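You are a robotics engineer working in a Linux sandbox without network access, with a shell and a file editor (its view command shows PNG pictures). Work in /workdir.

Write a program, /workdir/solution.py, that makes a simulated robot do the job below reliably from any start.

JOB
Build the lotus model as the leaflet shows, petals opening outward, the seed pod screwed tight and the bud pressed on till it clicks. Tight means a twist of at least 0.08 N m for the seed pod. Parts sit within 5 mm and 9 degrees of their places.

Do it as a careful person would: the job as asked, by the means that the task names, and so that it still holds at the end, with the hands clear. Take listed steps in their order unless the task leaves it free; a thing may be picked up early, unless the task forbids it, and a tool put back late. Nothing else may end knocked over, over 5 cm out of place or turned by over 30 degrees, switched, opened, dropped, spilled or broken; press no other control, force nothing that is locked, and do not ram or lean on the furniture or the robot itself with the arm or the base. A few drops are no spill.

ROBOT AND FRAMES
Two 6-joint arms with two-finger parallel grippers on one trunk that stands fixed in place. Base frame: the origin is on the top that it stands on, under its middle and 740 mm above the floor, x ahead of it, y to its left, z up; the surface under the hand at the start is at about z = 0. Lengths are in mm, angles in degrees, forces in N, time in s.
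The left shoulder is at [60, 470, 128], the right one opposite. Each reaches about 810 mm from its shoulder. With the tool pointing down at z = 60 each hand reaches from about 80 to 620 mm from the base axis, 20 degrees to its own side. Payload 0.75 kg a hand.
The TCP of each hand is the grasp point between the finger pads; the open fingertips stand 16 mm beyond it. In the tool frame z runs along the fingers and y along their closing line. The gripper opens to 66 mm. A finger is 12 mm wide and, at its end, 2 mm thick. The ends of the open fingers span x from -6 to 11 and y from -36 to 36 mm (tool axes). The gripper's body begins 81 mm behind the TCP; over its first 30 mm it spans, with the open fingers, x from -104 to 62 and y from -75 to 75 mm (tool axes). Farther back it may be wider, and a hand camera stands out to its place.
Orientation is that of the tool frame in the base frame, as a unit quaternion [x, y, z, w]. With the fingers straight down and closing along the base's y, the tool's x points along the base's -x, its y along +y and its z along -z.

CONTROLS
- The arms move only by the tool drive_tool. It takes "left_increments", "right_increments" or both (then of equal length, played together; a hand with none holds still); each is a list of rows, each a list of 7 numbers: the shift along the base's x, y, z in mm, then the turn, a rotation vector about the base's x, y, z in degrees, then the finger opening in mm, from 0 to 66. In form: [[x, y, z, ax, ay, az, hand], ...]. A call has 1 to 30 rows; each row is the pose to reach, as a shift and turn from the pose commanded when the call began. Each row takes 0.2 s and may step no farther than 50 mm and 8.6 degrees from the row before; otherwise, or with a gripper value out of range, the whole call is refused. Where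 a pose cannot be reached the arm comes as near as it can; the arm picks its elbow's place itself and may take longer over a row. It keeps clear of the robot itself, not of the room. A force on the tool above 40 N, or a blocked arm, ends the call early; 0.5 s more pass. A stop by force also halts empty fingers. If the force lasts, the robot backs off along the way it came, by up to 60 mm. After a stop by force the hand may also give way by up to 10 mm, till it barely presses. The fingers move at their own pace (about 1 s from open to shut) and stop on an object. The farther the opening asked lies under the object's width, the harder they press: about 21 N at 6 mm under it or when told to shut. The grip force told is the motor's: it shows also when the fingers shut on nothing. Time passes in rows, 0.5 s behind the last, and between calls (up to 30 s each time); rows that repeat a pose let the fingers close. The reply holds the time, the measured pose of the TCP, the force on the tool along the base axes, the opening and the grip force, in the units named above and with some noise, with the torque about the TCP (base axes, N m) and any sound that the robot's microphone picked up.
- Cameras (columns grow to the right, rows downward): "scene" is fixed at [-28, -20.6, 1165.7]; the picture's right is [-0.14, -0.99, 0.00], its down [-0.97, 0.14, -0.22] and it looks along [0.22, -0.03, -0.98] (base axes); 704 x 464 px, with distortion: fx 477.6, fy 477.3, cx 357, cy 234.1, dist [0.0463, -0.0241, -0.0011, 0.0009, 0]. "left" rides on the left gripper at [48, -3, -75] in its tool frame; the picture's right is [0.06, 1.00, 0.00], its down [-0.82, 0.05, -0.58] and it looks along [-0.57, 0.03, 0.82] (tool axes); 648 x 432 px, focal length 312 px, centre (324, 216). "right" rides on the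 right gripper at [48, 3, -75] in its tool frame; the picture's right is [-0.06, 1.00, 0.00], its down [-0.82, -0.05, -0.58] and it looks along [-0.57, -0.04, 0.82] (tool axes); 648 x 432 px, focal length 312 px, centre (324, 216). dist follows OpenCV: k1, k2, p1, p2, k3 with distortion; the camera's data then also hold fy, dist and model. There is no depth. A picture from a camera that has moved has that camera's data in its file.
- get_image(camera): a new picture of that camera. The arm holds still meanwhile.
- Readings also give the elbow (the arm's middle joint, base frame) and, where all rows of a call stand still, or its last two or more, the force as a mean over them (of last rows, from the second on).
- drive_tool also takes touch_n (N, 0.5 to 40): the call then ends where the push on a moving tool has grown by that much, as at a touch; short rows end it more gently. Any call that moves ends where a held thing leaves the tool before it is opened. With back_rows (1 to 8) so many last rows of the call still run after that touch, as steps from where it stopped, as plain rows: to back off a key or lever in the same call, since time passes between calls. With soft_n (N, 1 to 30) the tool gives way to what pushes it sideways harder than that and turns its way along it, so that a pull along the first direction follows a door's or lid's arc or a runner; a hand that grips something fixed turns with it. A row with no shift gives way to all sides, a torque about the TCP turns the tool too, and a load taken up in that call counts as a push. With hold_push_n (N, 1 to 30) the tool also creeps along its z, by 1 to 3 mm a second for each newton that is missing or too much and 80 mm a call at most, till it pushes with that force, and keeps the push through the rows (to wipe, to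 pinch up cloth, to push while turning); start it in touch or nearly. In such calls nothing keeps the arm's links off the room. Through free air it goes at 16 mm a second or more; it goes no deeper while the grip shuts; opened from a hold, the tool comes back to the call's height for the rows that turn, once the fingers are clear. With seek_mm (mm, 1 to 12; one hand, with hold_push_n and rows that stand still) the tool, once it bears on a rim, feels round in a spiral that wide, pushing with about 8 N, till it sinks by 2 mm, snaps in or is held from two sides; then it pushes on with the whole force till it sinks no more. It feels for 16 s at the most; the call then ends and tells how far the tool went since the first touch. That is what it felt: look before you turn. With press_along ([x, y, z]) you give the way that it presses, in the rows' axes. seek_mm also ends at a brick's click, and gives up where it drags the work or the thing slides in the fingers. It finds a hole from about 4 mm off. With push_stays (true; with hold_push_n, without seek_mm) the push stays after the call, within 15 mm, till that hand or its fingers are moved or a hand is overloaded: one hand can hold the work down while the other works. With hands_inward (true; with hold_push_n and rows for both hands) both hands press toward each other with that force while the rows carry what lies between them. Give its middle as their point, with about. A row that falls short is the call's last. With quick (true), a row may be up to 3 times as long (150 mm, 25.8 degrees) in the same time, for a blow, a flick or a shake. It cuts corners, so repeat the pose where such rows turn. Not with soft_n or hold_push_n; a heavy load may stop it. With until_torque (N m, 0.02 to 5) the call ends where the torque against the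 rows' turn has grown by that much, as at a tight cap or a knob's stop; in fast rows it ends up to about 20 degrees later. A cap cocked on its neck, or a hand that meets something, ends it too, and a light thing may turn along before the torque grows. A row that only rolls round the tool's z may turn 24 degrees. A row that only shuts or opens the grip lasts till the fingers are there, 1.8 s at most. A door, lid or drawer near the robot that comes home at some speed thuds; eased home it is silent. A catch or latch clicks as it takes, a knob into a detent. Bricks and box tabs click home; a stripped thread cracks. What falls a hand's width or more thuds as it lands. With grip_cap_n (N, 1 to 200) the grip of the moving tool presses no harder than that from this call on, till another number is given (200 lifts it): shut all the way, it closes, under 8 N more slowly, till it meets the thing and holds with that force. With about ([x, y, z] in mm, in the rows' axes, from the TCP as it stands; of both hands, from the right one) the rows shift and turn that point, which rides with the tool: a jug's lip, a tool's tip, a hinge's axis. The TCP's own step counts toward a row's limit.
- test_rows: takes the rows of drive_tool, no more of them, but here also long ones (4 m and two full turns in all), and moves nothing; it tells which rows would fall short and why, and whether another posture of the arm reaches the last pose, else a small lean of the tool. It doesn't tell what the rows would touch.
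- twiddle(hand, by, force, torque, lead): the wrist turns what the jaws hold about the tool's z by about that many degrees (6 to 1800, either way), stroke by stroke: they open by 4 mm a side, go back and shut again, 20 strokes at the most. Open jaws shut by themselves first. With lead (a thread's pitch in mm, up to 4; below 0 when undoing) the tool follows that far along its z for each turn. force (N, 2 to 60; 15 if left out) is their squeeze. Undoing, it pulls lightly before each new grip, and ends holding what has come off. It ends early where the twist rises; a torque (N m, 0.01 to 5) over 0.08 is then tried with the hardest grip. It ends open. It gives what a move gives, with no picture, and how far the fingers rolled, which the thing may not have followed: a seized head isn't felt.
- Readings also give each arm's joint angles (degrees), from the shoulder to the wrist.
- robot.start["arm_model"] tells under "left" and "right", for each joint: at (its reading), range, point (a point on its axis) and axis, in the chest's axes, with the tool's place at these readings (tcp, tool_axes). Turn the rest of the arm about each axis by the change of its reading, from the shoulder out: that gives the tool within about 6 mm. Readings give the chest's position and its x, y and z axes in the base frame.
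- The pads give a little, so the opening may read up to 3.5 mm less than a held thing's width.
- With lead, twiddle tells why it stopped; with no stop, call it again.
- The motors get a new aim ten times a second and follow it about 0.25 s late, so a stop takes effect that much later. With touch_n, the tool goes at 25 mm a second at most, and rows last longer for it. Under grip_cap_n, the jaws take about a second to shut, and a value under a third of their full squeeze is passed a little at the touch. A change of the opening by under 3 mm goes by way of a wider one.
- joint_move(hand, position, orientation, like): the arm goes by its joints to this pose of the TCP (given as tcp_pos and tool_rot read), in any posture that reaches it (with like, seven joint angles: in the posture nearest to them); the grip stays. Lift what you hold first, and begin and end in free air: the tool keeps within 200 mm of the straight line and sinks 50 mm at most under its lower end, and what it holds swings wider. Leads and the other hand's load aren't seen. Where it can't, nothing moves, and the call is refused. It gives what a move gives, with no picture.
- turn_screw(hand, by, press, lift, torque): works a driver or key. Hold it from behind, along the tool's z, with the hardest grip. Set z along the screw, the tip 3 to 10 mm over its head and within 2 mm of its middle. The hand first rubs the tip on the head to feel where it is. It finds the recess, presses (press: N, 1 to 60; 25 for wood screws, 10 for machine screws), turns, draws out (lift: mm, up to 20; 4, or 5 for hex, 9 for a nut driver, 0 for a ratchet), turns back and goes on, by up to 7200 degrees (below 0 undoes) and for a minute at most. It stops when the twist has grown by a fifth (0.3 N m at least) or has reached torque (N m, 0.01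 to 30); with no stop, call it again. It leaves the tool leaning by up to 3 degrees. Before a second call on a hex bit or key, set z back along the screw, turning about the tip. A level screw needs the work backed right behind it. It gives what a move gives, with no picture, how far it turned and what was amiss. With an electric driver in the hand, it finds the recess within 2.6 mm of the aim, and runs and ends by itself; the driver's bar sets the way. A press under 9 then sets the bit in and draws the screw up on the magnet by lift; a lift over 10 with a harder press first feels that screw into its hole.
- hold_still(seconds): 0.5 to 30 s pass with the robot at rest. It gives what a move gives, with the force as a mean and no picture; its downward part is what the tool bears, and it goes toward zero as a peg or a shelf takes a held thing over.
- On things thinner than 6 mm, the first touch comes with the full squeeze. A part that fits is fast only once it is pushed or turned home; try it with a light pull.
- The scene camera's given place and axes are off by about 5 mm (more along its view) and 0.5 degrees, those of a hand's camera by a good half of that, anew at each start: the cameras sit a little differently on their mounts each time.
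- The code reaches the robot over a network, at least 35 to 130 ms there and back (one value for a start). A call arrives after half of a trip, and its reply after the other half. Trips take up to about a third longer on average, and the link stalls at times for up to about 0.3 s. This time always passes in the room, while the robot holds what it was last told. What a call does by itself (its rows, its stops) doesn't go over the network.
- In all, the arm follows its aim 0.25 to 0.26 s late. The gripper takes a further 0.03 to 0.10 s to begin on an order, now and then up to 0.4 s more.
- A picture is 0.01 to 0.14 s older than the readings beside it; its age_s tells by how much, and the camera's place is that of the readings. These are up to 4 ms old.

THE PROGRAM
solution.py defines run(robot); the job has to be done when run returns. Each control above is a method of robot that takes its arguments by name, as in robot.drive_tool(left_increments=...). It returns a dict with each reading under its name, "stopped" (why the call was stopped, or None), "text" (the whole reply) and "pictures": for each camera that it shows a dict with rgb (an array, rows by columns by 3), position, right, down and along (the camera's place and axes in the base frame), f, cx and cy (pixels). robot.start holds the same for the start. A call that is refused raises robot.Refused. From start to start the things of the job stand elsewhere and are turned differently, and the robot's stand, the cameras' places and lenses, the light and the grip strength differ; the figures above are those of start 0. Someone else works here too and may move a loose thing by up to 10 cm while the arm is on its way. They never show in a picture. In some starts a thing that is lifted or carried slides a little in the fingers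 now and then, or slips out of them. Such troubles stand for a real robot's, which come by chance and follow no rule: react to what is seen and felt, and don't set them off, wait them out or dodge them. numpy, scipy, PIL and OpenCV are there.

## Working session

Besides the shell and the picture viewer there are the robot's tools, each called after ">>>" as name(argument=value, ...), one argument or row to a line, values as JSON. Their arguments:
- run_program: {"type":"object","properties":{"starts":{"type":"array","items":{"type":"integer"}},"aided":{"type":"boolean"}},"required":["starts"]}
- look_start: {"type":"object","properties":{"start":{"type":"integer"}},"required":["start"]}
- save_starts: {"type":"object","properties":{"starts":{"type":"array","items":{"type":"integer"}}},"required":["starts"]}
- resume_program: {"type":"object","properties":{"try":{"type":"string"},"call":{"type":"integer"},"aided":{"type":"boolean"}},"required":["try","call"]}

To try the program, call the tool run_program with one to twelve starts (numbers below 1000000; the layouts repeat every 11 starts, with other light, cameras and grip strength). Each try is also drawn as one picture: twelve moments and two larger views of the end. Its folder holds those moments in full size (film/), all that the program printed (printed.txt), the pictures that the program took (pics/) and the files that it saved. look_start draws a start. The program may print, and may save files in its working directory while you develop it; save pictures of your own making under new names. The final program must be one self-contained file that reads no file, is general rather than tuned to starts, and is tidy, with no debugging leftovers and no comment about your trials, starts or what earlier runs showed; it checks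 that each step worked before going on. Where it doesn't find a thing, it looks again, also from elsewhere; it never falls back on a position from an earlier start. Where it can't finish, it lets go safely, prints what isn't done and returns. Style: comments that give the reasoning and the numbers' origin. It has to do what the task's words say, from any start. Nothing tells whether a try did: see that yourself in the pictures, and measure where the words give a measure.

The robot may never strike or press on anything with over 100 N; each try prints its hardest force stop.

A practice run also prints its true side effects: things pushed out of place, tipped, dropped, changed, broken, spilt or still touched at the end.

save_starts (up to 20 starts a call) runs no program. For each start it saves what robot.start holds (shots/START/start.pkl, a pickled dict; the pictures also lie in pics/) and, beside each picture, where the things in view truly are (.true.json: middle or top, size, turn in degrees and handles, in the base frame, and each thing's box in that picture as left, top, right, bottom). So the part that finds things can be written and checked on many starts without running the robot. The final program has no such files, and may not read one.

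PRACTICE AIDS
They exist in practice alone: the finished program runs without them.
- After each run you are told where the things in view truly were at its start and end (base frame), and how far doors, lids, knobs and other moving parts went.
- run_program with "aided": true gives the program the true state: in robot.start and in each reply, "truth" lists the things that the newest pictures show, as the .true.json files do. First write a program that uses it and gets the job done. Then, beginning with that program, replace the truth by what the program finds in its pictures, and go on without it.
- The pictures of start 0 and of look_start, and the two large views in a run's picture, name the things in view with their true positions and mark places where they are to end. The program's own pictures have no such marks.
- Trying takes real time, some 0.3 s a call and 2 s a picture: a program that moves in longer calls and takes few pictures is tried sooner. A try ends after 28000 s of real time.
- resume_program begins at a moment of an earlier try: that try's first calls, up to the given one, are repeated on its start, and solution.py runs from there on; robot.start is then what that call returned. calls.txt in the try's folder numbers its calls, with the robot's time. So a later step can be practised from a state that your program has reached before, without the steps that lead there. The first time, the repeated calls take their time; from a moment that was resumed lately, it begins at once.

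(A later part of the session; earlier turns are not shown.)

```bash
cd /workdir; cat src/00_head.py src/10_geometry.py src/20_arm.py
```

```text
"""Builds the lotus model with two soft arms.

Lengths are in mm and angles in degrees.  A pose is a 4x4 matrix in the base frame.
"""
import functools
import itertools
import math

import cv2
import numpy as np
from scipy import ndimage, sparse
from scipy.sparse.csgraph import dijkstra
from scipy.spatial import cKDTree
from scipy.spatial.distance import cdist
from scipy.spatial.transform import Rotation

cv2.setNumThreads(1)
RAD = math.pi / 180
HANDS = ("left", "right")
X, Y, Z = np.eye(3)


class Failed(Exception):
    """A step did not work; the caller looks again or gives the step up."""


# ---------------------------------------------------------------- geometry

def pose(at=(0, 0, 0), rot=None):
    out = np.eye(4)
    out[:3, 3] = at
    if rot is not None:
        out[:3, :3] = rot
    return out


def spin(vector):
    """Rotation matrix of a rotation vector in degrees."""
    return cv2.Rodrigues(np.asarray(vector, float) * RAD)[0]


def turn_of(rot):
    """Rotation vector, in degrees, of a rotation matrix."""
    return Rotation.from_matrix(rot).as_rotvec(degrees=True)


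def turned(axis, angle):
    return pose(rot=spin(np.asarray(axis) * angle))


def inverse(frame):
    return pose(-frame[:3, :3].T @ frame[:3, 3], frame[:3, :3].T)


def apply(frame, points):
    return np.asarray(points) @ frame[:3, :3].T + frame[:3, 3]


def shifted(frame, by):
    return pose(frame[:3, 3] + by, frame[:3, :3])


def nudged(frame, twist):
    """The frame shifted by twist[:3] and turned about its own origin by twist[3:] (base axes)."""
    return pose(frame[:3, 3] + twist[:3], spin(twist[3:]) @ frame[:3, :3])


def twist_between(start, end):
    return np.r_[end[:3, 3] - start[:3, 3], turn_of(end[:3, :3] @ start[:3, :3].T)]


def norm(vector):
    return float(np.linalg.norm(vector))


def unit(vector):
    return vector / np.maximum(np.linalg.norm(vector, axis=-1, keepdims=True), 1e-9)


def wrap(angle, period=360.0):
    return (angle + period / 2) % period - period / 2


def heading(vector):
    return math.degrees(math.atan2(vector[1], vector[0]))


def angle_between(a, b):
    return math.degrees(math.acos(np.clip(unit(a) @ unit(b), -1, 1)))


def flat(angle):
    """Level unit vector with this heading."""
    return np.array([math.cos(angle * RAD), math.sin(angle * RAD), 0.0])


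def hand_pose(at, yaw, pitch=0.0, roll=0.0):
    """Tool pose whose camera looks along the heading yaw; pitch 0 has the fingers straight down."""
    return pose(at, spin(Z * yaw) @ spin(Y * (180 - pitch)) @ spin(Z * roll))


# ---------------------------------------------------------------- the arms

# Link sizes, as robot.start["arm_model"] gives them: the upper arm is cranked forward.
CRANK, UPPER, FOREARM, HAND = 59.55, 300.0, 300.0, 199.75
# Joints are counted right-handed here; the left arm reads three of them mirrored.
READ_SIGNS = {"left": np.array([-1, 1, 1, -1, 1, -1]), "right": np.ones(6)}
READ_SLOTS = [0, 1, 3, 4, 5, 6]
# The arm model's ranges less a margin for sag and offsets; the elbow is kept from full stretch,
# where the arm sways for long.
LOWEST = np.array([-170, -98, 24, -168, -99, -168])
HIGHEST = np.array([170, 66, 172, 168, 121, 168])
WRIST_BENT = 14                   # a straighter wrist is near its singularity, where the rolls spin round
# Half the width of each joint's friction band, and the scatter of a small move, in degrees.
FRICTION = np.array([0.12, 0.55, 0.3, 0.09, 0.19, 0.08])
SCATTER = np.array([0.09, 0.16, 0.12, 0.09, 0.11, 0.11])
ROW_MM, ROW_DEG = 42.0, 7.6       # a row may step 50 mm and 8.6 degrees; friction adds to it


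def about_axis(index, angles):
    c, s = np.cos(angles * RAD), np.sin(angles * RAD)
    i, j = (index + 1) % 3, (index + 2) % 3
    out = np.zeros(np.shape(angles) + (3, 3))
    out[..., index, index] = 1
    out[..., i, i] = out[..., j, j] = c
    out[..., j, i], out[..., i, j] = s, -s
    return out


def chain(shoulder, joints):
    """Tool poses, joint axes and points on those axes, for joint angles of shape (..., 6)."""
    joints = np.asarray(joints, float)
    rot = np.eye(3)
    at = np.broadcast_to(shoulder, joints.shape[:-1] + (3,))
    links = ((2, (0, 0, 0)), (1, (CRANK, 0, UPPER)), (1, (0, 0, FOREARM)),
             (2, (0, 0, 0)), (1, (0, 0, 0)), (2, (0, 0, HAND)))
    axes, points = [], []
    for k, (axis, link) in enumerate(links):
        rot = rot @ about_axis(axis, joints[..., k])
        axes.append(rot[..., axis])
        points.append(at)
        at = at + rot @ np.array(link, float)
    tool = np.zeros(joints.shape[:-1] + (4, 4))
    tool[..., :3, :3], tool[..., :3, 3], tool[..., 3, 3] = rot, at, 1
    return tool, np.stack(axes, -2), np.stack(points, -2)


def unchain(shoulder, tool, near=None):
    """Joint angles for a tool pose, the wrist on the branch next to `near`; None out of reach."""
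    wrist = tool[:3, 3] - HAND * tool[:3, 2] - shoulder
    upper, crank = math.hypot(CRANK, UPPER), math.atan2(CRANK, UPPER)
    bend = (wrist @ wrist - upper ** 2 - FOREARM ** 2) / (2 * upper * FOREARM)
    if abs(bend) > 1:
        return None
    bend = math.acos(bend)
    lean = (math.atan2(math.hypot(wrist[0], wrist[1]), wrist[2])
            - math.atan2(FOREARM * math.sin(bend), upper + FOREARM * math.cos(bend)))
    arm = [heading(wrist), (lean - crank) / RAD, (bend + crank) / RAD]
    rest = (spin(Z * arm[0]) @ spin(Y * (arm[1] + arm[2]))).T @ tool[:3, :3]
    hand = np.array([math.atan2(rest[1, 2], rest[0, 2]), math.acos(np.clip(rest[2, 2], -1, 1)),
                     math.atan2(rest[2, 1], -rest[2, 0])]) / RAD
    if near is not None:
        other = wrap(hand * [1, -1, 1] + [180, 0, 180])
        if abs(wrap(other[0] - near[3])) < abs(wrap(hand[0] - near[3])):
            hand = other
    return np.r_[arm, hand]


def within_range(joints):
    return joints is not None and bool(np.all(joints > LOWEST) and np.all(joints < HIGHEST))


class Arm:
    """One arm: where it truly is, and how to get it to a place in spite of friction.

    The readings are off by a fixed angle in each joint and a slight tilt of the arm's foot.
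    Calibration fills in `offsets`, `foot` and `mount`; all poses in and out are then true ones.
    """

    def __init__(self, link, name):
        self.link, self.name = link, name
        self.side = 1 if name == "left" else -1
        start = link.robot.start
        self.shoulder = np.add(start["arm_model"][name]["point"][1], start["chest position"]).round()
        self.offsets = np.zeros(6)
        self.foot = np.eye(4)
        self.mount = np.eye(4)             # correction to the camera's given place, in the tool frame
        self.white = None                  # the table's colour to its camera
        self.gap = min(66.0, start[name + "_opening"])
        self.read(start)
        self.aim = self.joints - self.sag(self.joints)

    def read(self, reply):
        """The TCP's place is read finer than the joint angles, so the joints are fitted to it."""
        self.reply = reply
        coarse = np.array(reply[self.name + "_joint angles"])[READ_SLOTS] * READ_SIGNS[self.name]
        tool, axes, points = chain(self.shoulder, coarse)
        told = pose(reply[self.name + "_tcp_pos"], Rotation.from_quat(reply[self.name + "_tool_rot"]).as_matrix())
        weight = np.r_[[1 / 0.12] * 3, [1 / 0.06] * 3]
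        jacobian = np.c_[np.cross(axes, tool[:3, 3] - points) * RAD, axes].T * weight[:, None]
        self.joints = coarse + np.linalg.solve(jacobian.T @ jacobian + np.eye(6) / 0.04 ** 2,
                                               jacobian.T @ (weight * twist_between(tool, told)))
        self.opening = reply[self.name + "_opening"]
        self.force = np.array(reply[self.name + "_contact_force"])

    @property
    def tool(self):
        return self.tool_at(self.joints)

    def place(self, view=None):
        """The tool's pose, now or when the picture was taken."""
        return view.tools[self] if view else self.tool

    def tool_at(self, joints):
        return self.foot @ chain(self.shoulder, joints + self.offsets)[0]

    def joints_for(self, tool, near=None):
        joints = unchain(self.shoulder, inverse(self.foot) @ tool, near)
        return None if joints is None else joints - self.offsets

    def reach(self, joints):
        """How far out the arm's weight hangs: 1 with the wrist 300 mm from the shoulder's axis."""
        lean, bend = joints[1] * RAD, (joints[1] + joints[2]) * RAD
        return (1.5 * (CRANK * math.cos(lean) + UPPER * math.sin(lean)) + FOREARM * math.sin(bend)) / 330

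    def sag(self, joints):
        """Only the shoulder's sag changes enough with posture to matter."""
        return np.array([0, 0.7 * self.reach(joints), 0, 0, 0, 0])

    def friction(self, joints):
        return FRICTION + [0, 0.22 * abs(self.reach(joints)), 0, 0, 0, 0]

    def pull(self):
        """How far each motor's aim lies beyond its joint."""
        return self.aim + self.sag(self.joints) - self.joints

    def forget_aim(self):
        """After a stop or a call that moves by itself, the aim is about where the arm is."""
        self.aim = self.joints - self.sag(self.joints)

    def aims_along(self, path, gain=6.0):
        """Aims that lead each joint by its friction band in the direction in which it has to move."""
        band = self.friction(self.joints)
        pull, before, aims = np.clip(self.pull(), -band, band), self.joints, []
        for joints in path:
            band = self.friction(joints)
            pull = np.clip(pull + gain * (joints - before), -band, band)
            aims.append(joints + pull - self.sag(joints))
            before = joints
        return aims

    def rows(self, aims):
        """drive_tool rows for these aims, with more rows put in where a step is too long."""
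        fine, before = [], self.aim
        for aim in aims:
            step = twist_between(*chain(self.shoulder, [before, aim])[0])
            count = max(1, math.ceil(max(norm(step[:3]) / 48, norm(step[3:]) / 8.3)))
            fine += [before + (aim - before) * k / count for k in range(1, count + 1)]
            before = aim
        return fine

    def paced(self, path, speed=1.0, start=None):
        """Resamples a path of joint angles into rows that speed up and slow down gently."""
        path = np.vstack([self.joints if start is None else start, *path])
        dense = np.vstack([np.linspace(a, b, 2 + int(np.abs(b - a).max() / 2))[1:] for a, b in zip(path, path[1:])])
        dense = np.vstack([path[:1], dense])
        tools = chain(self.shoulder, dense)[0]
        turns = Rotation.from_matrix(tools[1:, :3, :3] @ tools[:-1, :3, :3].transpose(0, 2, 1)).magnitude() / RAD
        steps = np.max([np.linalg.norm(np.diff(tools[:, :3, 3], axis=0), axis=1) / ROW_MM, turns / ROW_DEG,
                        np.abs(np.diff(dense, axis=0)).max(1) / 10], axis=0) / speed
        along = np.r_[0, np.cumsum(steps + 1e-9)]
        count = math.ceil(along[-1] + 1.5)
        pace = np.minimum(np.minimum(np.arange(count) + 1, count - np.arange(count)) * 0.45 - 0.2, 1)
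        while pace.sum() < along[-1]:
            pace = np.insert(pace, len(pace) // 2, 1)
        stops = np.cumsum(pace) / pace.sum() * along[-1]
        return list(np.stack([np.interp(stops, along, dense[:, k]) for k in range(6)], 1))

    def line(self, start, end, step=12.0):
        """Joint angles along a straight move of the TCP from the joints `start`; None if out of range."""
        first = self.tool_at(start)
        twist = twist_between(first, end)
        count = 1 + int(max(norm(twist[:3]) / step, norm(twist[3:]) / 6))
        path = [start]
        for k in range(1, count + 1):
            joints = self.joints_for(nudged(first, twist * k / count), path[-1])
            if not within_range(joints) or np.abs(joints - path[-1]).max() > 35:
                return None
            path.append(joints)
        return path[1:]

    def follow(self, path, speed=1.0, rest=0, **options):
        aims = self.aims_along(self.paced(path, speed))
        return self.link.drive({self: aims + aims[-1:] * rest}, **options)

    def slide_to(self, tool, speed=0.5, **options):
        path = self.line(self.joints, tool)
        if path is None:
            raise Failed("the %s arm can't reach that far" % self.name)
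        return self.follow(path, speed, **options)

    def settle(self, goal, point=(0, 0, 0), slack=(0.3, 0.3, 0.8, 0.7), tries=8):
        """Trims the pose till `point` (tool frame) is within the slack: x, y, z in mm and degrees.

        Every joint that moves lands a little off, so each round moves only the set of joints that
        promises the smallest error, which mostly leaves the stiff-running shoulder alone.
        """
        weight = 1 / np.r_[slack[:3], [slack[3]] * 3]
        for attempt in range(tries + 1):
            tool = self.tool
            error = weight * twist_between(tool @ pose(point), goal @ pose(point))
            if max(norm(error[:2]), abs(error[2]), norm(error[3:])) < 1:
                return True
            if attempt == tries:
                return False
            _, axes, points = chain(self.shoulder, self.joints + self.offsets)
            jacobian = np.c_[np.cross(axes, apply(tool, point) - points) * RAD, axes].T * weight[:, None]
            noise = ((jacobian * SCATTER) ** 2).sum(0)
            best, least = None, np.inf
            for chosen in itertools.product((False, True), repeat=6):
                chosen = np.array(chosen)
                if chosen.any():
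                    part = jacobian[:, chosen]
                    step = np.linalg.solve(part.T @ part + 0.05 * np.eye(chosen.sum()), part.T @ error)
                    cost = norm(error - part @ step) ** 2 + 0.5 * noise[chosen].sum()
                    if cost < least:
                        best, least = np.zeros(6), cost
                        best[chosen] = step
            aim = self.aims_along([self.joints + best], gain=12.0)[0]
            self.link.drive({self: [(self.aim + aim) / 2, aim]})

    def grip(self, gap, **options):
        """Moves only the fingers; such a row lasts till they are there."""
        self.gap = float(np.clip(gap, 0, 66))
        return self.link.drive({self: [self.aim] * 2}, free=False, **options)


class Link:
    """The calls to the robot; keeps both arms' readings and aims up to date."""

    def __init__(self, robot):
        self.robot = robot
        self.arms = [Arm(self, name) for name in HANDS]

    def call(self, control, **arguments):
        reply = getattr(self.robot, control)(**arguments)
        for arm in self.arms:
            arm.read(reply)
        return reply

    def drive(self, moves, free=True, **options):
        """Plays aims, given per arm.  `free`: nothing is touched, so no joint lags beyond its friction."""
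        moves = {arm: arm.rows(aims) for arm, aims in moves.items()}
        count = max(len(aims) for aims in moves.values())
        per_call = math.ceil(count / math.ceil(count / 21))     # 21 rows turn less than half a turn
        for first in range(0, count, per_call):
            arguments = {}
            for arm, aims in moves.items():
                aims = (aims + aims[-1:] * count)[first:min(first + per_call, count)]
                tools = chain(arm.shoulder, [arm.aim] + aims)[0]
                arguments[arm.name + "_increments"] = [[*twist_between(tools[0], tool).tolist(), arm.gap]
                                                       for tool in tools[1:]]
                arm.aim = aims[-1]
            reply = self.call("drive_tool", **arguments, **options)
            cut = reply["stopped"] or any("out of reach" in key for key in reply)
            for arm in moves:
                if cut or "hold_push_n" in options:
                    arm.forget_aim()
                elif free:
                    band = arm.friction(arm.joints)
                    arm.aim = arm.aim + np.clip(arm.pull(), -band, band) - arm.pull()
            if cut:
                return dict(reply, stopped=reply["stopped"] or "out of reach")
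        return reply

    def look(self, arm):
        return View(arm, self.robot.get_image(camera=arm.name)["pictures"][arm.name])
```

```bash
cd /workdir; cat src/30_calib.py src/40_shape.py
```

```text
# ---------------------------------------------------------------- pictures and calibration

class View:
    """A hand camera's picture.  Its true pose follows the arm's calibration."""

    def __init__(self, arm, picture):
        self.arm, self.joints = arm, arm.joints.copy()
        self.hands = {each: (each.joints.copy(), each.opening) for each in arm.link.arms}
        self.white = None
        self.rgb = np.ascontiguousarray(picture["rgb"], np.uint8)
        axes = np.array([picture["right"], picture["down"], picture["along"]], float).T
        self.told = pose(picture["position"], Rotation.from_matrix(axes).as_matrix())
        self.f = picture["f"]
        self.centre = np.array([picture["cx"], picture["cy"]]) - 0.5      # pixel centres lie on whole numbers
        self.locate()

    def locate(self):
        self.tools = {arm: arm.tool_at(joints) for arm, (joints, _) in self.hands.items()}
        self.tool = self.tools[self.arm]
        in_tool = inverse(chain(self.arm.shoulder, self.joints)[0]) @ self.told
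        mount = self.arm.mount
        self.camera = self.tool @ pose(in_tool[:3, 3] + mount[:3, 3], mount[:3, :3] @ in_tool[:3, :3])
        self.eye = self.camera[:3, 3]

    def project(self, points):
        local = (np.asarray(points) - self.camera[:3, 3]) @ self.camera[:3, :3]
        depth = np.maximum(local[..., 2:], 1e-3)
        return self.f * local[..., :2] / depth + self.centre

    def rays(self, pixels):
        pixels = np.asarray(pixels, float)
        local = np.concatenate([(pixels - self.centre) / self.f, np.ones(pixels.shape[:-1] + (1,))], -1)
        return unit(local @ self.camera[:3, :3].T)

    def frames(self, points, border=3):
        """Which of the points fall inside the picture."""
        pixels = self.project(points)
        return np.all((pixels > border) & (pixels < np.array(self.rgb.shape[1::-1]) - 1 - border), axis=-1)

    def sample(self, pixels):
        pixels = np.asarray(pixels, np.float32)
        return cv2.remap(self.rgb, pixels[..., 0], pixels[..., 1], cv2.INTER_LINEAR, borderMode=cv2.BORDER_REPLICATE)


def feature_tracks(views):
    """SIFT features followed through the views, as (view index, track index, pixel) arrays."""
    sift = cv2.SIFT_create(800, contrastThreshold=0.025, enable_precise_upscale=True)
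    found = []
    for view in views:
        same = np.array([other.rgb.max(2) for other in views if other.arm is view.arm])
        fingers = cv2.dilate((np.percentile(same, 75, axis=0) < 85).astype(np.uint8), np.ones((11, 11), np.uint8))
        keys, codes = sift.detectAndCompute(cv2.cvtColor(view.rgb, cv2.COLOR_RGB2GRAY), 1 - fingers)
        codes = np.zeros((0, 128), np.float32) if codes is None else np.sqrt(codes / codes.sum(1, keepdims=True))
        found.append((np.array([key.pt for key in keys]).reshape(-1, 2), codes))
    parent = {}

    def root(node):
        while parent.setdefault(node, node) != node:
            parent[node] = parent[parent[node]]
            node = parent[node]
        return node

    for i, j in itertools.combinations(range(len(views)), 2):
        (pixels_i, codes_i), (pixels_j, codes_j) = found[i], found[j]
        if min(len(codes_i), len(codes_j)) < 20:
            continue
        distance = 2 - 2 * codes_i @ codes_j.T
        rows, nearest = np.arange(len(codes_i)), distance.argmin(1)
        best = distance[rows, nearest]
        mutual = distance.argmin(0)[nearest] == rows
        distance[rows, nearest] = 9
        a = rows[mutual & (best < 0.55 * distance.min(1))]
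        b = nearest[a]
        # The readings are good to some degrees, which rules out gross mismatches.
        ray_a, ray_b = views[i].rays(pixels_i[a]), views[j].rays(pixels_j[b])
        line = views[j].camera[:3, 3] - views[i].camera[:3, 3]
        plausible = np.abs(unit(np.cross(ray_a, ray_b)) @ line) < 55
        a, b = a[plausible], b[plausible]
        if len(a) < 16:
            continue
        _, inliers = cv2.findFundamentalMat(pixels_i[a], pixels_j[b], cv2.FM_RANSAC, 1.0, 0.99, 300)
        if inliers is not None and inliers.sum() >= 12:
            for m, n in zip(a[inliers.ravel() > 0], b[inliers.ravel() > 0]):
                parent[root((i, m))] = root((j, n))
    groups = {}
    for node in list(parent):
        groups.setdefault(root(node), []).append(node)
    tracks = []
    for nodes in groups.values():
        seen = [i for i, _ in nodes]
        nodes = [(i, m) for i, m in nodes if seen.count(i) == 1]
        if len(nodes) >= 3:
            tracks.append(nodes)
    if len(tracks) < 80:
        raise Failed("too few features to calibrate on")
    return (np.array([i for nodes in tracks for i, _ in nodes]),
            np.array([k for k, nodes in enumerate(tracks) for _ in nodes]),
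            np.array([found[i][0][m] for nodes in tracks for i, m in nodes]))


def crossing(eyes, rays, track, weight):
    """The point nearest to each track's rays, and how well they fix it."""
    across = (np.eye(3) - rays[:, :, None] * rays[:, None, :]) * weight[:, None, None]
    normal, target = np.zeros((track.max() + 1, 3, 3)), np.zeros((track.max() + 1, 3))
    np.add.at(normal, track, across)
    np.add.at(target, track, np.einsum("nij,nj->ni", across, eyes))
    return np.linalg.solve(normal + 1e-9 * np.eye(3), target[..., None])[..., 0], np.linalg.eigvalsh(normal)[:, 0]


# Expected size of an arm's errors: six joint offsets, the foot's shift and tilt, the camera's shift and turn.
ARM_SPREAD = np.r_[0.8, 0.8, 0.8, 2, 2, 3, [0.5] * 3, 0.4, 0.4, [2.5] * 3, [0.3] * 3]
VIEW_SPREAD = np.r_[[0.18] * 3, [0.03] * 3]      # what is left over in a single view


def arm_effects(view):
    """How the camera's pose (shift, turn) changes with each of the arm's errors."""
    arm, eye = view.arm, view.camera[:3, 3]
    _, axes, points = chain(arm.shoulder, view.joints + arm.offsets)
    tool_axes, none = view.tool[:3, :3].T, np.zeros((3, 3))
    tilt = np.eye(3)[:2]
    return np.vstack([np.c_[np.cross(axes, eye - points) * RAD, axes], np.c_[np.eye(3), none],
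                      np.c_[np.cross(tilt, eye - arm.shoulder) * RAD, tilt],
                      np.c_[tool_axes, none], np.c_[none, tool_axes]]).T


def calibrate(arms, views):
    """Bundle adjustment in which the cameras' poses hang on the arms' errors.  Returns the 3D features."""
    which, track, pixels = feature_tracks(views)
    count, size = len(views), len(ARM_SPREAD)
    errors, leftover = np.zeros(2 * size), np.zeros((count, 6))
    f, centre = views[0].f, views[0].centre
    for tolerance in (25, 12, 6, 3, 2, 1.2, 0.8, 0.6, 0.5, 0.5):
        cameras = np.array([nudged(view.camera, rest) for view, rest in zip(views, leftover)])
        eyes, axes = cameras[which, :3, 3], cameras[which, :3, :3]
        rays = unit(np.einsum("nij,nj->ni", axes, np.c_[(pixels - centre) / f, np.ones(len(pixels))]))
        good = np.ones(len(track), bool)
        for _ in range(2):
            points, firmness = crossing(eyes, rays, track, good + 1e-3)
            offset = points[track] - eyes
            local = np.einsum("nij,ni->nj", axes, offset)
            depth = np.maximum(local[:, 2:], 1)
            miss = f * local[:, :2] / depth + centre - pixels
            good = (firmness[track] > 0.03) & (depth[:, 0] > 60) & (np.linalg.norm(miss, axis=1) < 5 * tolerance)
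        good &= np.bincount(track, good)[track] >= 3
        weight = good / 0.35 / np.sqrt(1 + (miss ** 2).sum(1) / tolerance ** 2) / max(1, tolerance / 2)
        lens = np.zeros((len(miss), 2, 3))
        lens[:, 0, 0] = lens[:, 1, 1] = f / depth[:, 0]
        lens[:, :, 2] = -f * local[:, :2] / depth ** 2
        by_point = np.einsum("nab,ncb->nac", lens, axes) * weight[:, None, None]
        by_camera = np.concatenate([-by_point, np.cross(by_point, offset[:, None]) * RAD], 2)
        rows, shape = np.arange(len(miss) + 1), 2 * len(miss)
        cam = sparse.bsr_matrix((by_camera, which, rows), shape=(shape, 6 * count)).tocsr()
        pnt = sparse.bsr_matrix((by_point, track, rows), shape=(shape, 3 * len(points))).tocsr()
        blocks = np.tile(1e-6 * np.eye(3), (len(points), 1, 1))
        np.add.at(blocks, track, by_point.transpose(0, 2, 1) @ by_point)
        loose = sparse.bsr_matrix((np.linalg.inv(blocks), np.arange(len(points)), np.arange(len(points) + 1)))
        residual, mixed = (miss * weight[:, None]).ravel(), cam.T @ pnt
        normal = (cam.T @ cam - mixed @ loose @ mixed.T).toarray()          # the features are solved out
        slope = cam.T @ residual - mixed @ (loose @ (pnt.T @ residual))
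        effects = np.zeros((count, 6, 2 * size))
        for k, view in enumerate(views):
            first = arms.index(view.arm) * size
            effects[k, :, first:first + size] = arm_effects(view)
        effects = np.c_[effects.reshape(6 * count, -1), np.eye(6 * count)]
        prior = 1 / np.r_[ARM_SPREAD, ARM_SPREAD, np.tile(VIEW_SPREAD, count)] ** 2
        step = -np.linalg.solve(effects.T @ normal @ effects + np.diag(prior),
                                effects.T @ slope + prior * np.r_[errors, leftover.ravel()])
        errors += step[:2 * size]
        leftover += step[2 * size:].reshape(-1, 6)
        for arm, own in zip(arms, errors.reshape(2, -1)):
            arm.offsets = own[:6].copy()
            arm.foot = pose(arm.shoulder + own[6:9], spin([*own[9:11], 0])) @ pose(-arm.shoulder)
            arm.mount = pose(own[11:14], spin(own[14:]))
        for view in views:
            view.locate()
    if np.median(np.linalg.norm(miss[good], axis=1)) > 0.6 or good.sum() < 300:
        raise Failed("the calibration does not fit the pictures")
    DEBUG('calib', errors=errors.reshape(2, -1), leftover=leftover.std(0), n=int(good.sum()), px=float(np.median(np.linalg.norm(miss[good], axis=1))), per=np.bincount(which, good).astype(int))
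    return points[(np.bincount(track, good) >= 3) & (firmness > 0.1)]


# The survey, for the left arm and mirrored for the right: TCP, yaw, pitch, roll.  The views cover the
# table twice over and turn every wrist joint well, with the leaflet's print in most of them.
SURVEY = [((340, 470, 290), 0, -16, 0), ((430, 450, 270), 40, 12, 0), ((410, 420, 300), -30, 15, 15),
          ((470, 340, 270), -115, 5, 0), ((300, 330, 250), -55, 22, -20), ((270, 230, 250), 65, -5, 0),
          ((140, 230, 290), -5, -12, 0), ((260, 250, 300), -12, -4, 0), ((380, 200, 290), -12, 8, 0),
          ((360, 130, 240), -80, -3, 0), ((300, 60, 240), 30, 10, 0), ((240, 20, 240), 0, -3, 0),
          ((210, 150, 250), -90, 0, 0), ((250, 130, 230), -15, 40, 25), ((340, 130, 230), -30, 25, -25)]
HOME = ((300, 460, 300), 0, 0, 0)


def mirrored(arm, at, yaw, pitch, roll):
    return hand_pose(np.multiply(at, [1, arm.side, 1]), yaw * arm.side, pitch, roll * arm.side)


def survey(link):
    """Each arm in turn photographs its half of the table, while the other waits at its side."""
    moves = {}
    for arm in link.arms:
        home = arm.joints_for(mirrored(arm, *HOME))
        drawn_in = np.r_[arm.joints[0], home[1:5], arm.joints[5]]       # up and back before it swings
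        moves[arm] = arm.aims_along(arm.paced([drawn_in, home]))
    link.drive(moves)
    views = []
    for arm in link.arms:
        for place in SURVEY:
            arm.follow([arm.joints_for(mirrored(arm, *place))], rest=2)
            views.append(link.look(arm))
        arm.follow([arm.joints_for(mirrored(arm, *HOME))])
    return views


# ---------------------------------------------------------------- shapes and their outlines

def lathe(profile, sides=32, at=(0, 0), squash=1.0):
    """Rings of a turned piece, from its (radius, height) profile, bottom first."""
    radius, height = np.array(profile, float).T
    around = np.arange(sides) * 2 * math.pi / sides
    return np.stack([at[0] + np.outer(radius, np.cos(around)), at[1] + squash * np.outer(radius, np.sin(around)),
                     np.outer(height, np.ones(sides))], -1)


def prism(levels):
    """Rings of a piece whose cuts are rectangles, given as (z, x from, x to, y from, y to), bottom first."""
    rings = np.array([[(x1, y0, z), (x1, y1, z), (x0, y1, z), (x0, y0, z)] for z, x0, x1, y0, y1 in levels], float)
    return capped(rings)


def capped(rings):
    return np.concatenate([rings[:1] * 0 + rings[0].mean(0), rings, rings[-1:] * 0 + rings[-1].mean(0)])


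class Shape:
    """A part's surface as stacks of rings, with the outlines of its holes as marks."""

    def __init__(self, pieces, marks=(), back=None):
        self.pieces, self.marks = pieces, [np.asarray(mark, float) for mark in marks]
        corners, ends, sides, first = [], [], [], 0
        for rings in pieces:
            after = np.roll(rings, -1, 1)
            corners.append(np.stack([rings[:-1], after[:-1], after[1:], rings[1:]], 2).reshape(-1, 4, 3))
            face = first + np.arange(len(corners[-1])).reshape(len(rings) - 1, -1)
            first += face.size
            ends += [np.stack([rings[1:-1], after[1:-1]], 2), np.stack([rings[:-1], rings[1:]], 2)]
            sides += [np.stack([face[:-1], face[1:]], 2), np.stack([np.roll(face, 1, 1), face], 2)]
        self.corners = np.concatenate(corners)
        self.middles = self.corners.mean(1)
        self.normals = unit(np.cross(self.corners[:, 2] - self.corners[:, 0], self.corners[:, 3] - self.corners[:, 1]))
        self.ends = np.concatenate([part.reshape(-1, 2, 3) for part in ends])
        self.sides = np.concatenate([part.reshape(-1, 2) for part in sides])
        self.bisectors = unit(self.normals[self.sides].sum(1))
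        self.sharp = np.einsum("ni,ni->n", *self.normals[self.sides.T]) < 0.5
        # On a thin part the edges of the back face hardly show beside the rim, so they are left out.
        area = np.linalg.norm(np.cross(*(self.corners[:, 2:] - self.corners[:, :2]).transpose(1, 0, 2)), axis=1)
        self.sides = np.take_along_axis(self.sides, np.argsort(area[self.sides], 1), 1)
        self.faint = self.sharp & (self.normals[self.sides[:, 1]] @ (np.zeros(3) if back is None else back) > 0.3)
        self.centre = (self.corners.min((0, 1)) + self.corners.max((0, 1))) / 2
        self.half = self.corners.max((0, 1)) - self.centre
        self.radius = np.linalg.norm(self.corners - self.centre, axis=2).max()

    def facing(self, eye):
        return np.einsum("ni,ni->n", self.normals, eye - self.middles) > 0

    def hides(self, eye, points):
        """Which of the points lie behind this shape, seen from the eye (all in the shape's frame)."""
        quads = self.corners[self.facing(eye)] - eye
        rays, hidden = (points - eye).astype(np.float32), np.zeros(len(points), bool)
        for a, b, c in ((quads[:, 0], quads[:, 1], quads[:, 2]), (quads[:, 0], quads[:, 2], quads[:, 3])):
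            walls = np.stack([np.cross(b, a), np.cross(c, b), np.cross(a, c)]).astype(np.float32)
            volume = np.einsum("ni,ni->n", walls[0], c)
            share = rays @ walls.transpose(0, 2, 1)
            hidden |= ((share.min(0) >= 0) & (share.sum(0) > volume) & (volume > 1e-3)).any(1)
        return hidden

    def outline(self, eye, spacing):
        """Points on the lines that show from the eye, each with the direction that leads off the part.

        Their kind is 0 for the contour, 1 for a sharp edge within it and 2 for the rim of a hole.
        """
        front = self.facing(eye)[self.sides]
        chosen = ((front[:, 0] != front[:, 1]) | (self.sharp & front[:, 0])) & ~(self.faint & front[:, 0])
        ends, outward, kind = [self.ends[chosen]], [self.bisectors[chosen]], [front[chosen].all(1).astype(int)]
        for mark in self.marks:
            if unit(eye - mark[0])[2] > 0.25:
                ends.append(np.stack([mark, np.roll(mark, -1, 0)], 1))
                outward.append(mark.mean(0) - ends[-1].mean(1))
                kind.append(np.full(len(mark), 2))
        ends, outward, kind = np.concatenate(ends), np.concatenate(outward), np.concatenate(kind)
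        across = np.cross(ends[:, 1] - ends[:, 0], unit(ends.mean(1) - eye))
        length = np.linalg.norm(across, axis=1)
        along = np.cumsum(length)
        stops = np.arange(spacing / 2, along[-1], spacing)
        edge = np.searchsorted(along, stops)
        share = ((along[edge] - stops) / length[edge])[:, None]
        points = ends[edge, 0] * share + ends[edge, 1] * (1 - share)
        across = unit(across[edge])
        across *= np.sign(np.einsum("ni,ni->n", across, outward[edge]))[:, None]
        shown = ~self.hides(eye, points + 0.35 * across + 1.5 * unit(eye - points))
        return points[shown], across[shown], kind[edge][shown]

    def probes(self):
        """Some thirty points spread over the surface."""
        points = self.skin(self.radius / 6)[0]
        return points[::max(1, len(points) // 30)]

    def tree(self):
        return cKDTree(self.skin(max(2.0, self.radius / 45))[0])

    @functools.lru_cache(None)
    def skin(self, spacing):
        """Points all over the surface, about that far apart, and their normals."""
        points, normals = [], []
        for quad, normal in zip(self.corners, self.normals):
            a, b = (np.linspace(0, 1, 2 + int(max(norm(quad[i] - quad[j]), norm(quad[k] - quad[m])) * 2 / spacing))
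                    for i, j, k, m in ((0, 1, 2, 3), (0, 3, 1, 2)))
            a, b = a[:, None, None], b[None, :, None]
            points.append(((quad[0] * (1 - a) + quad[1] * a) * (1 - b) + (quad[3] * (1 - a) + quad[2] * a) * b).reshape(-1, 3))
            normals.append(np.tile(normal, (len(points[-1]), 1)))
        points, normals = np.concatenate(points), np.concatenate(normals)
        kept = np.unique(np.round(points / spacing), axis=0, return_index=True)[1]
        return points[kept], normals[kept]
```

```bash
cd /workdir; cat src/45_parts.py src/70_grasps.py
```

```text
# ---------------------------------------------------------------- the parts
# All sizes are measured on the parts in close pictures.  A part's origin is the middle of its foot,
# and its z points up when it sits in the model.

def circle(at, radius, sides, z):
    return lathe([(radius, z)], sides, at)[0]


def block(x, y, deep, wide, bottom, top):
    return prism([(z, x - deep / 2, x + deep / 2, y - wide / 2, y + wide / 2) for z in (bottom, top)])


def slot_frame(radius, angle):
    return turned(Z, angle) @ pose((radius, 0, HUB_TOP))


BASE_TOP = 26.0
HOLES = {"stem": (-30.0, 12.0), "leaf": (33.8, -45.8), "stalk": (79.0, 24.0)}
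HUB_TOP, POST_TOP, STUD_TOP, STALK_SHOULDER, STALK_TOP = 93.6, 107.7, 115.6, 135.0, 143.0
SLOTS = {"large": [slot_frame(27.53, 30 + 60 * k) for k in range(6)],
         "small": [slot_frame(17.82, 60 * k) for k in range(6)]}
SLOT_MOUTH = np.array([(2.72, -5.22, 0), (2.72, 5.22, 0), (-2.72, 5.22, 0), (-2.72, -5.22, 0)])


class Blade:
    """A petal: a cupped blade on a flat tab.  The blade leans toward +x, its hollow side facing -x."""
    STATIONS = np.array([0, .1, .2, .3, .4, .5, .6, .7, .8, .88, .95, 1])
    THICK, TAB_THICK, TAB_WIDE = 2.4, 3.4, 8.85

    def __init__(self, tab, knee, length, lean, cup, half_widths):
        self.tab, self.cup, self.half_widths = tab, cup, half_widths
        self.share = np.linspace(0, 1, 101)
        self.lean = np.polyval(lean, self.share - 0.5) * RAD
        steps = np.stack([np.sin(self.lean), 0 * self.lean, np.cos(self.lean)], 1) * length / 100
        self.spine = [knee[0], 0, knee[1]] + np.cumsum(steps, 0) - steps

    def cut(self, share, across):
        """Points of the hollow face at this share of the length (across: -1 to 1), and its normal there."""
        k = int(round(share * 100))
        normal = np.array([-math.cos(self.lean[k]), 0, math.sin(self.lean[k])])
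        y = np.asarray(across, float) * np.interp(share, self.STATIONS, self.half_widths)
        return self.spine[k] + np.outer(y, Y) + np.outer(np.polyval(self.cup, share - 0.5) * y ** 2, normal), normal

    def shape(self):
        cuts = [self.cut(share, np.linspace(-1, 1, 7)) for share in self.STATIONS]
        rings = np.array([np.vstack([face - normal * self.THICK, face[::-1]]) for face, normal in cuts])
        tab = [(z, -self.TAB_THICK / 2, self.TAB_THICK / 2, -self.TAB_WIDE / 2, self.TAB_WIDE / 2) for z in (0, self.tab)]
        return Shape([prism(tab), capped(rings)], back=X)


BLADES = {"large": Blade(15.7, (-1.26, 15.3), 78.2, (-11.7, -33.8, 54.5), (0.0021, 0.0142),
                         (4.8, 10.35, 15.5, 20.1, 23.5, 25.25, 24.95, 22.35, 17.6, 12.2, 6.2, 0.3)),
          "small": Blade(16.2, (-0.96, 15.5), 65.3, (-9.9, -30.1, 25.9), (0.0013, 0.0145),
                         (5.3, 8.35, 11.3, 13.9, 15.8, 16.65, 16.3, 14.55, 11.45, 7.95, 4.1, 0.3))}

SHAPES = {
    "base": Shape([lathe([(0, 0), (100, 0), (100, 23.6), (97.6, BASE_TOP), (0, BASE_TOP)], 64, squash=0.76)],
                  [circle(HOLES["stem"], 9.76, 6, BASE_TOP), circle(HOLES["leaf"], 5.5, 16, BASE_TOP),
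                   circle(HOLES["stalk"], 6.7, 16, BASE_TOP)]),
    "leaf": Shape([lathe([(0, 0), (3.9, 0), (3.9, 43), (44.4, 49.2), (44.4, 50.9), (8.66, 46.5), (8.66, 58.1),
                          (7.5, 61.6), (4.3, 65.1), (0, 66.2)], 40)], back=-Z),
    "stem": Shape([lathe([(0, 0), (7.9, 0), (7.9, 21.8), (0, 21.8)], 6),
                   lathe([(6.2, 21.8), (6.2, 79.6), (29.3, 79.6), (32.9, 83.2), (32.9, 92.7), (31.9, HUB_TOP), (7.9, HUB_TOP),
                          (7.9, 106.7), (6.9, POST_TOP), (2.75, POST_TOP), (2.75, 114.8), (1.9, STUD_TOP), (0, STUD_TOP)], 40)],
                  [apply(slot, SLOT_MOUTH) for slots in SLOTS.values() for slot in slots]),
    "ring": Shape([lathe([(8.4, 0), (12.2, 0), (12.2, 12.3), (17.8, 23.7), (15.8, 23.7), (11.7, 14.3), (8.4, 14.3), (8.4, 0)], 24)]),
    "pod": Shape([lathe([(0, 0), (9.65, 0), (9.65, 8), (15.85, 20.8), (15.85, 30.6), (14.75, 31.7), (0, 31.7)], 24)]),
    "stalk": Shape([lathe([(0, 0), (4.9, 0), (4.9, STALK_SHOULDER), (2.95, STALK_SHOULDER), (2.95, 142), (1.95, STALK_TOP),
                           (0, STALK_TOP)], 16)]),
    "bud": Shape([lathe([(0, 0), (8.45, 0), (8.45, 9.1), (14, 15.1), (16.6, 25.5), (16.5, 32), (14.6, 38.1), (12.5, 44.1),
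                         (8.7, 50.1), (5.1, 55.1), (0, 60.4)], 24)]),
    "large": BLADES["large"].shape(), "small": BLADES["small"].shape(),
    # The trays carry two slotted rails and blocks with a hole; the leaflet leans back by 30 degrees.
    "left tray": Shape([block(0, 0, 220, 300, 0, 8), block(-85, 41.5, 24, 188, 8, 24), block(15, 41.5, 24, 188, 8, 24),
                        block(60.5, -112, 32, 32, 8, 30)]),
    "right tray": Shape([block(0, 0, 220, 300, 0, 8), block(-70, -55, 24, 156, 8, 24), block(15, -55, 24, 156, 8, 24),
                         block(62, 98, 32, 32, 8, 30), block(88, -20, 32, 32, 8, 30)]),
    "leaflet": Shape([prism([(0, 0, 190, -210, 210), (267, 154, 157, -210, 210)])]),
    # The robot's own fixed parts: an arm's foot, and the pole of the scene camera.
    "foot": Shape([lathe([(0, 0), (112, 0), (112, 22), (74, 22), (74, 75), (52, 78), (52, 135), (0, 135)], 16)]),
    "pole": Shape([lathe([(0, 0), (58, 0), (58, 25), (32, 45), (32, 700), (0, 700)], 12)])}


def finger_cut(z):
    """A finger's cut at this height in the tool frame: x from, x to, how far its pad falls back, its thickness."""
    back = 16 - z
    return -2 - 0.32 * back, 8.2 + 0.28 * back, 0.09 * back, np.interp(back, (0, 24, 46, 68, 82), (1.7, 10, 17.5, 21, 24))


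@functools.lru_cache(None)
def fingers(opening):
    """The two fingers in the tool frame: they taper to 10 x 1.7 mm, and their pads toe in by 5 degrees."""
    cuts = [(z, *finger_cut(z)) for z in (-66, -52, -30, -8, 16)]
    rings = prism([(z, low, high, opening / 2 + pad, opening / 2 + pad + thick) for z, low, high, pad, thick in cuts])
    return Shape([rings, (rings * [1, -1, 1])[:, ::-1]])


# ---------------------------------------------------------------- ways to hold a part

class Grasp:
    """The tool's pose in a part's frame, with the part's width there and the opening to come in with."""

    def __init__(self, name, point, along, closing, down, bite, width, spare, cost):
        rot = np.c_[np.cross(closing, along), closing, along]
        down = down @ rot
        # The fingertips end at z = 16 and span x = -2 to 8.2; their leading corner passes the point by `bite`.
        lead = np.clip(down[0] / 0.2, -1, 1)
        inward = np.array([-0.6 * lead, 0, -0.8])
        self.tool = pose(point, rot) @ pose(inward * bite / (inward @ down) - [3.1 + 5.1 * lead, 0, 16])
        self.name, self.width, self.opening, self.cost = name, width, min(66.0, width + 2 * spare), cost


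# Where a turned part is held: the height on it, its width there, the bite and the steepest lean of the tool.
NECKS = {"leaf": (54.5, 17.3, 5, 45), "stem": (102.5, 15.8, 6, 45), "ring": (19, 35.6, 12, 45),
         "pod": (26, 31.7, 8, 45), "stalk": (126, 9.8, 10, 75), "bud": (28.5, 33.2, 8, 75)}


def round_grasps(kind):
    height, width, bite, steepest = NECKS[kind]
    for lean, yaw in itertools.product(range(-steepest, steepest + 1, 15), range(0, 360, 15)):
        along = flat(yaw) * math.sin(lean * RAD) - Z * math.cos(lean * RAD)
        yield Grasp("round %d" % lean, Z * height, along, flat(yaw + 90), unit(along - Z), bite, width, 6.5, (lean / 35) ** 2)


def blade_grasps(kind):
    """A petal is held across its width, as it can be when it lies, or flat by its thickness near the tip."""
    blade = BLADES[kind]
    for share, side in itertools.product((0.45, 0.55, 0.65), (1, -1)):
        rim, normal = blade.cut(share, [1])
        middle, tipward = rim[0] * [1, 0, 1] - normal * blade.THICK / 2, np.cross(Y, normal)
        for lean, face, bite in itertools.product((-45, -30, -15, 0, 15, 25, 35, 45), (1, -1), (3.2, 4.8, 8.5)):
            along = -face * normal * math.cos(lean * RAD) - tipward * math.sin(lean * RAD)
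            yield Grasp("across %.2f %d %d %d %.0f" % (share, side, lean, face, bite), middle, along, side * Y, -face * normal, bite,
                        2 * rim[0, 1], 6.5, (lean / 40) ** 2 + 10 / bite - 1 + 5 * abs(share - 0.55))
    face, normal = blade.cut(0.7, [0])
    for lean, side in itertools.product(range(-60, 61, 15), (1, -1)):
        along = Y * math.sin(lean * RAD) - np.cross(Y, normal) * math.cos(lean * RAD)
        yield Grasp("flat %d %d" % (side, lean), face[0] - normal * blade.THICK / 2, along, side * normal, along, 6, 3, 7, (lean / 50) ** 2)


@functools.lru_cache(None)
def grasps(kind):
    """All the ways to hold a part in which the open hand stays off it."""
    kept = []
    for grasp in round_grasps(kind) if kind in NECKS else blade_grasps(kind):
        balls = hand_balls(round(grasp.opening))
        if gaps_to(SHAPES[kind], np.eye(4), apply(grasp.tool, balls[:, :3]), balls[:, 3], 5).min() > 0.8:
            kept.append(grasp)
    return kept
```

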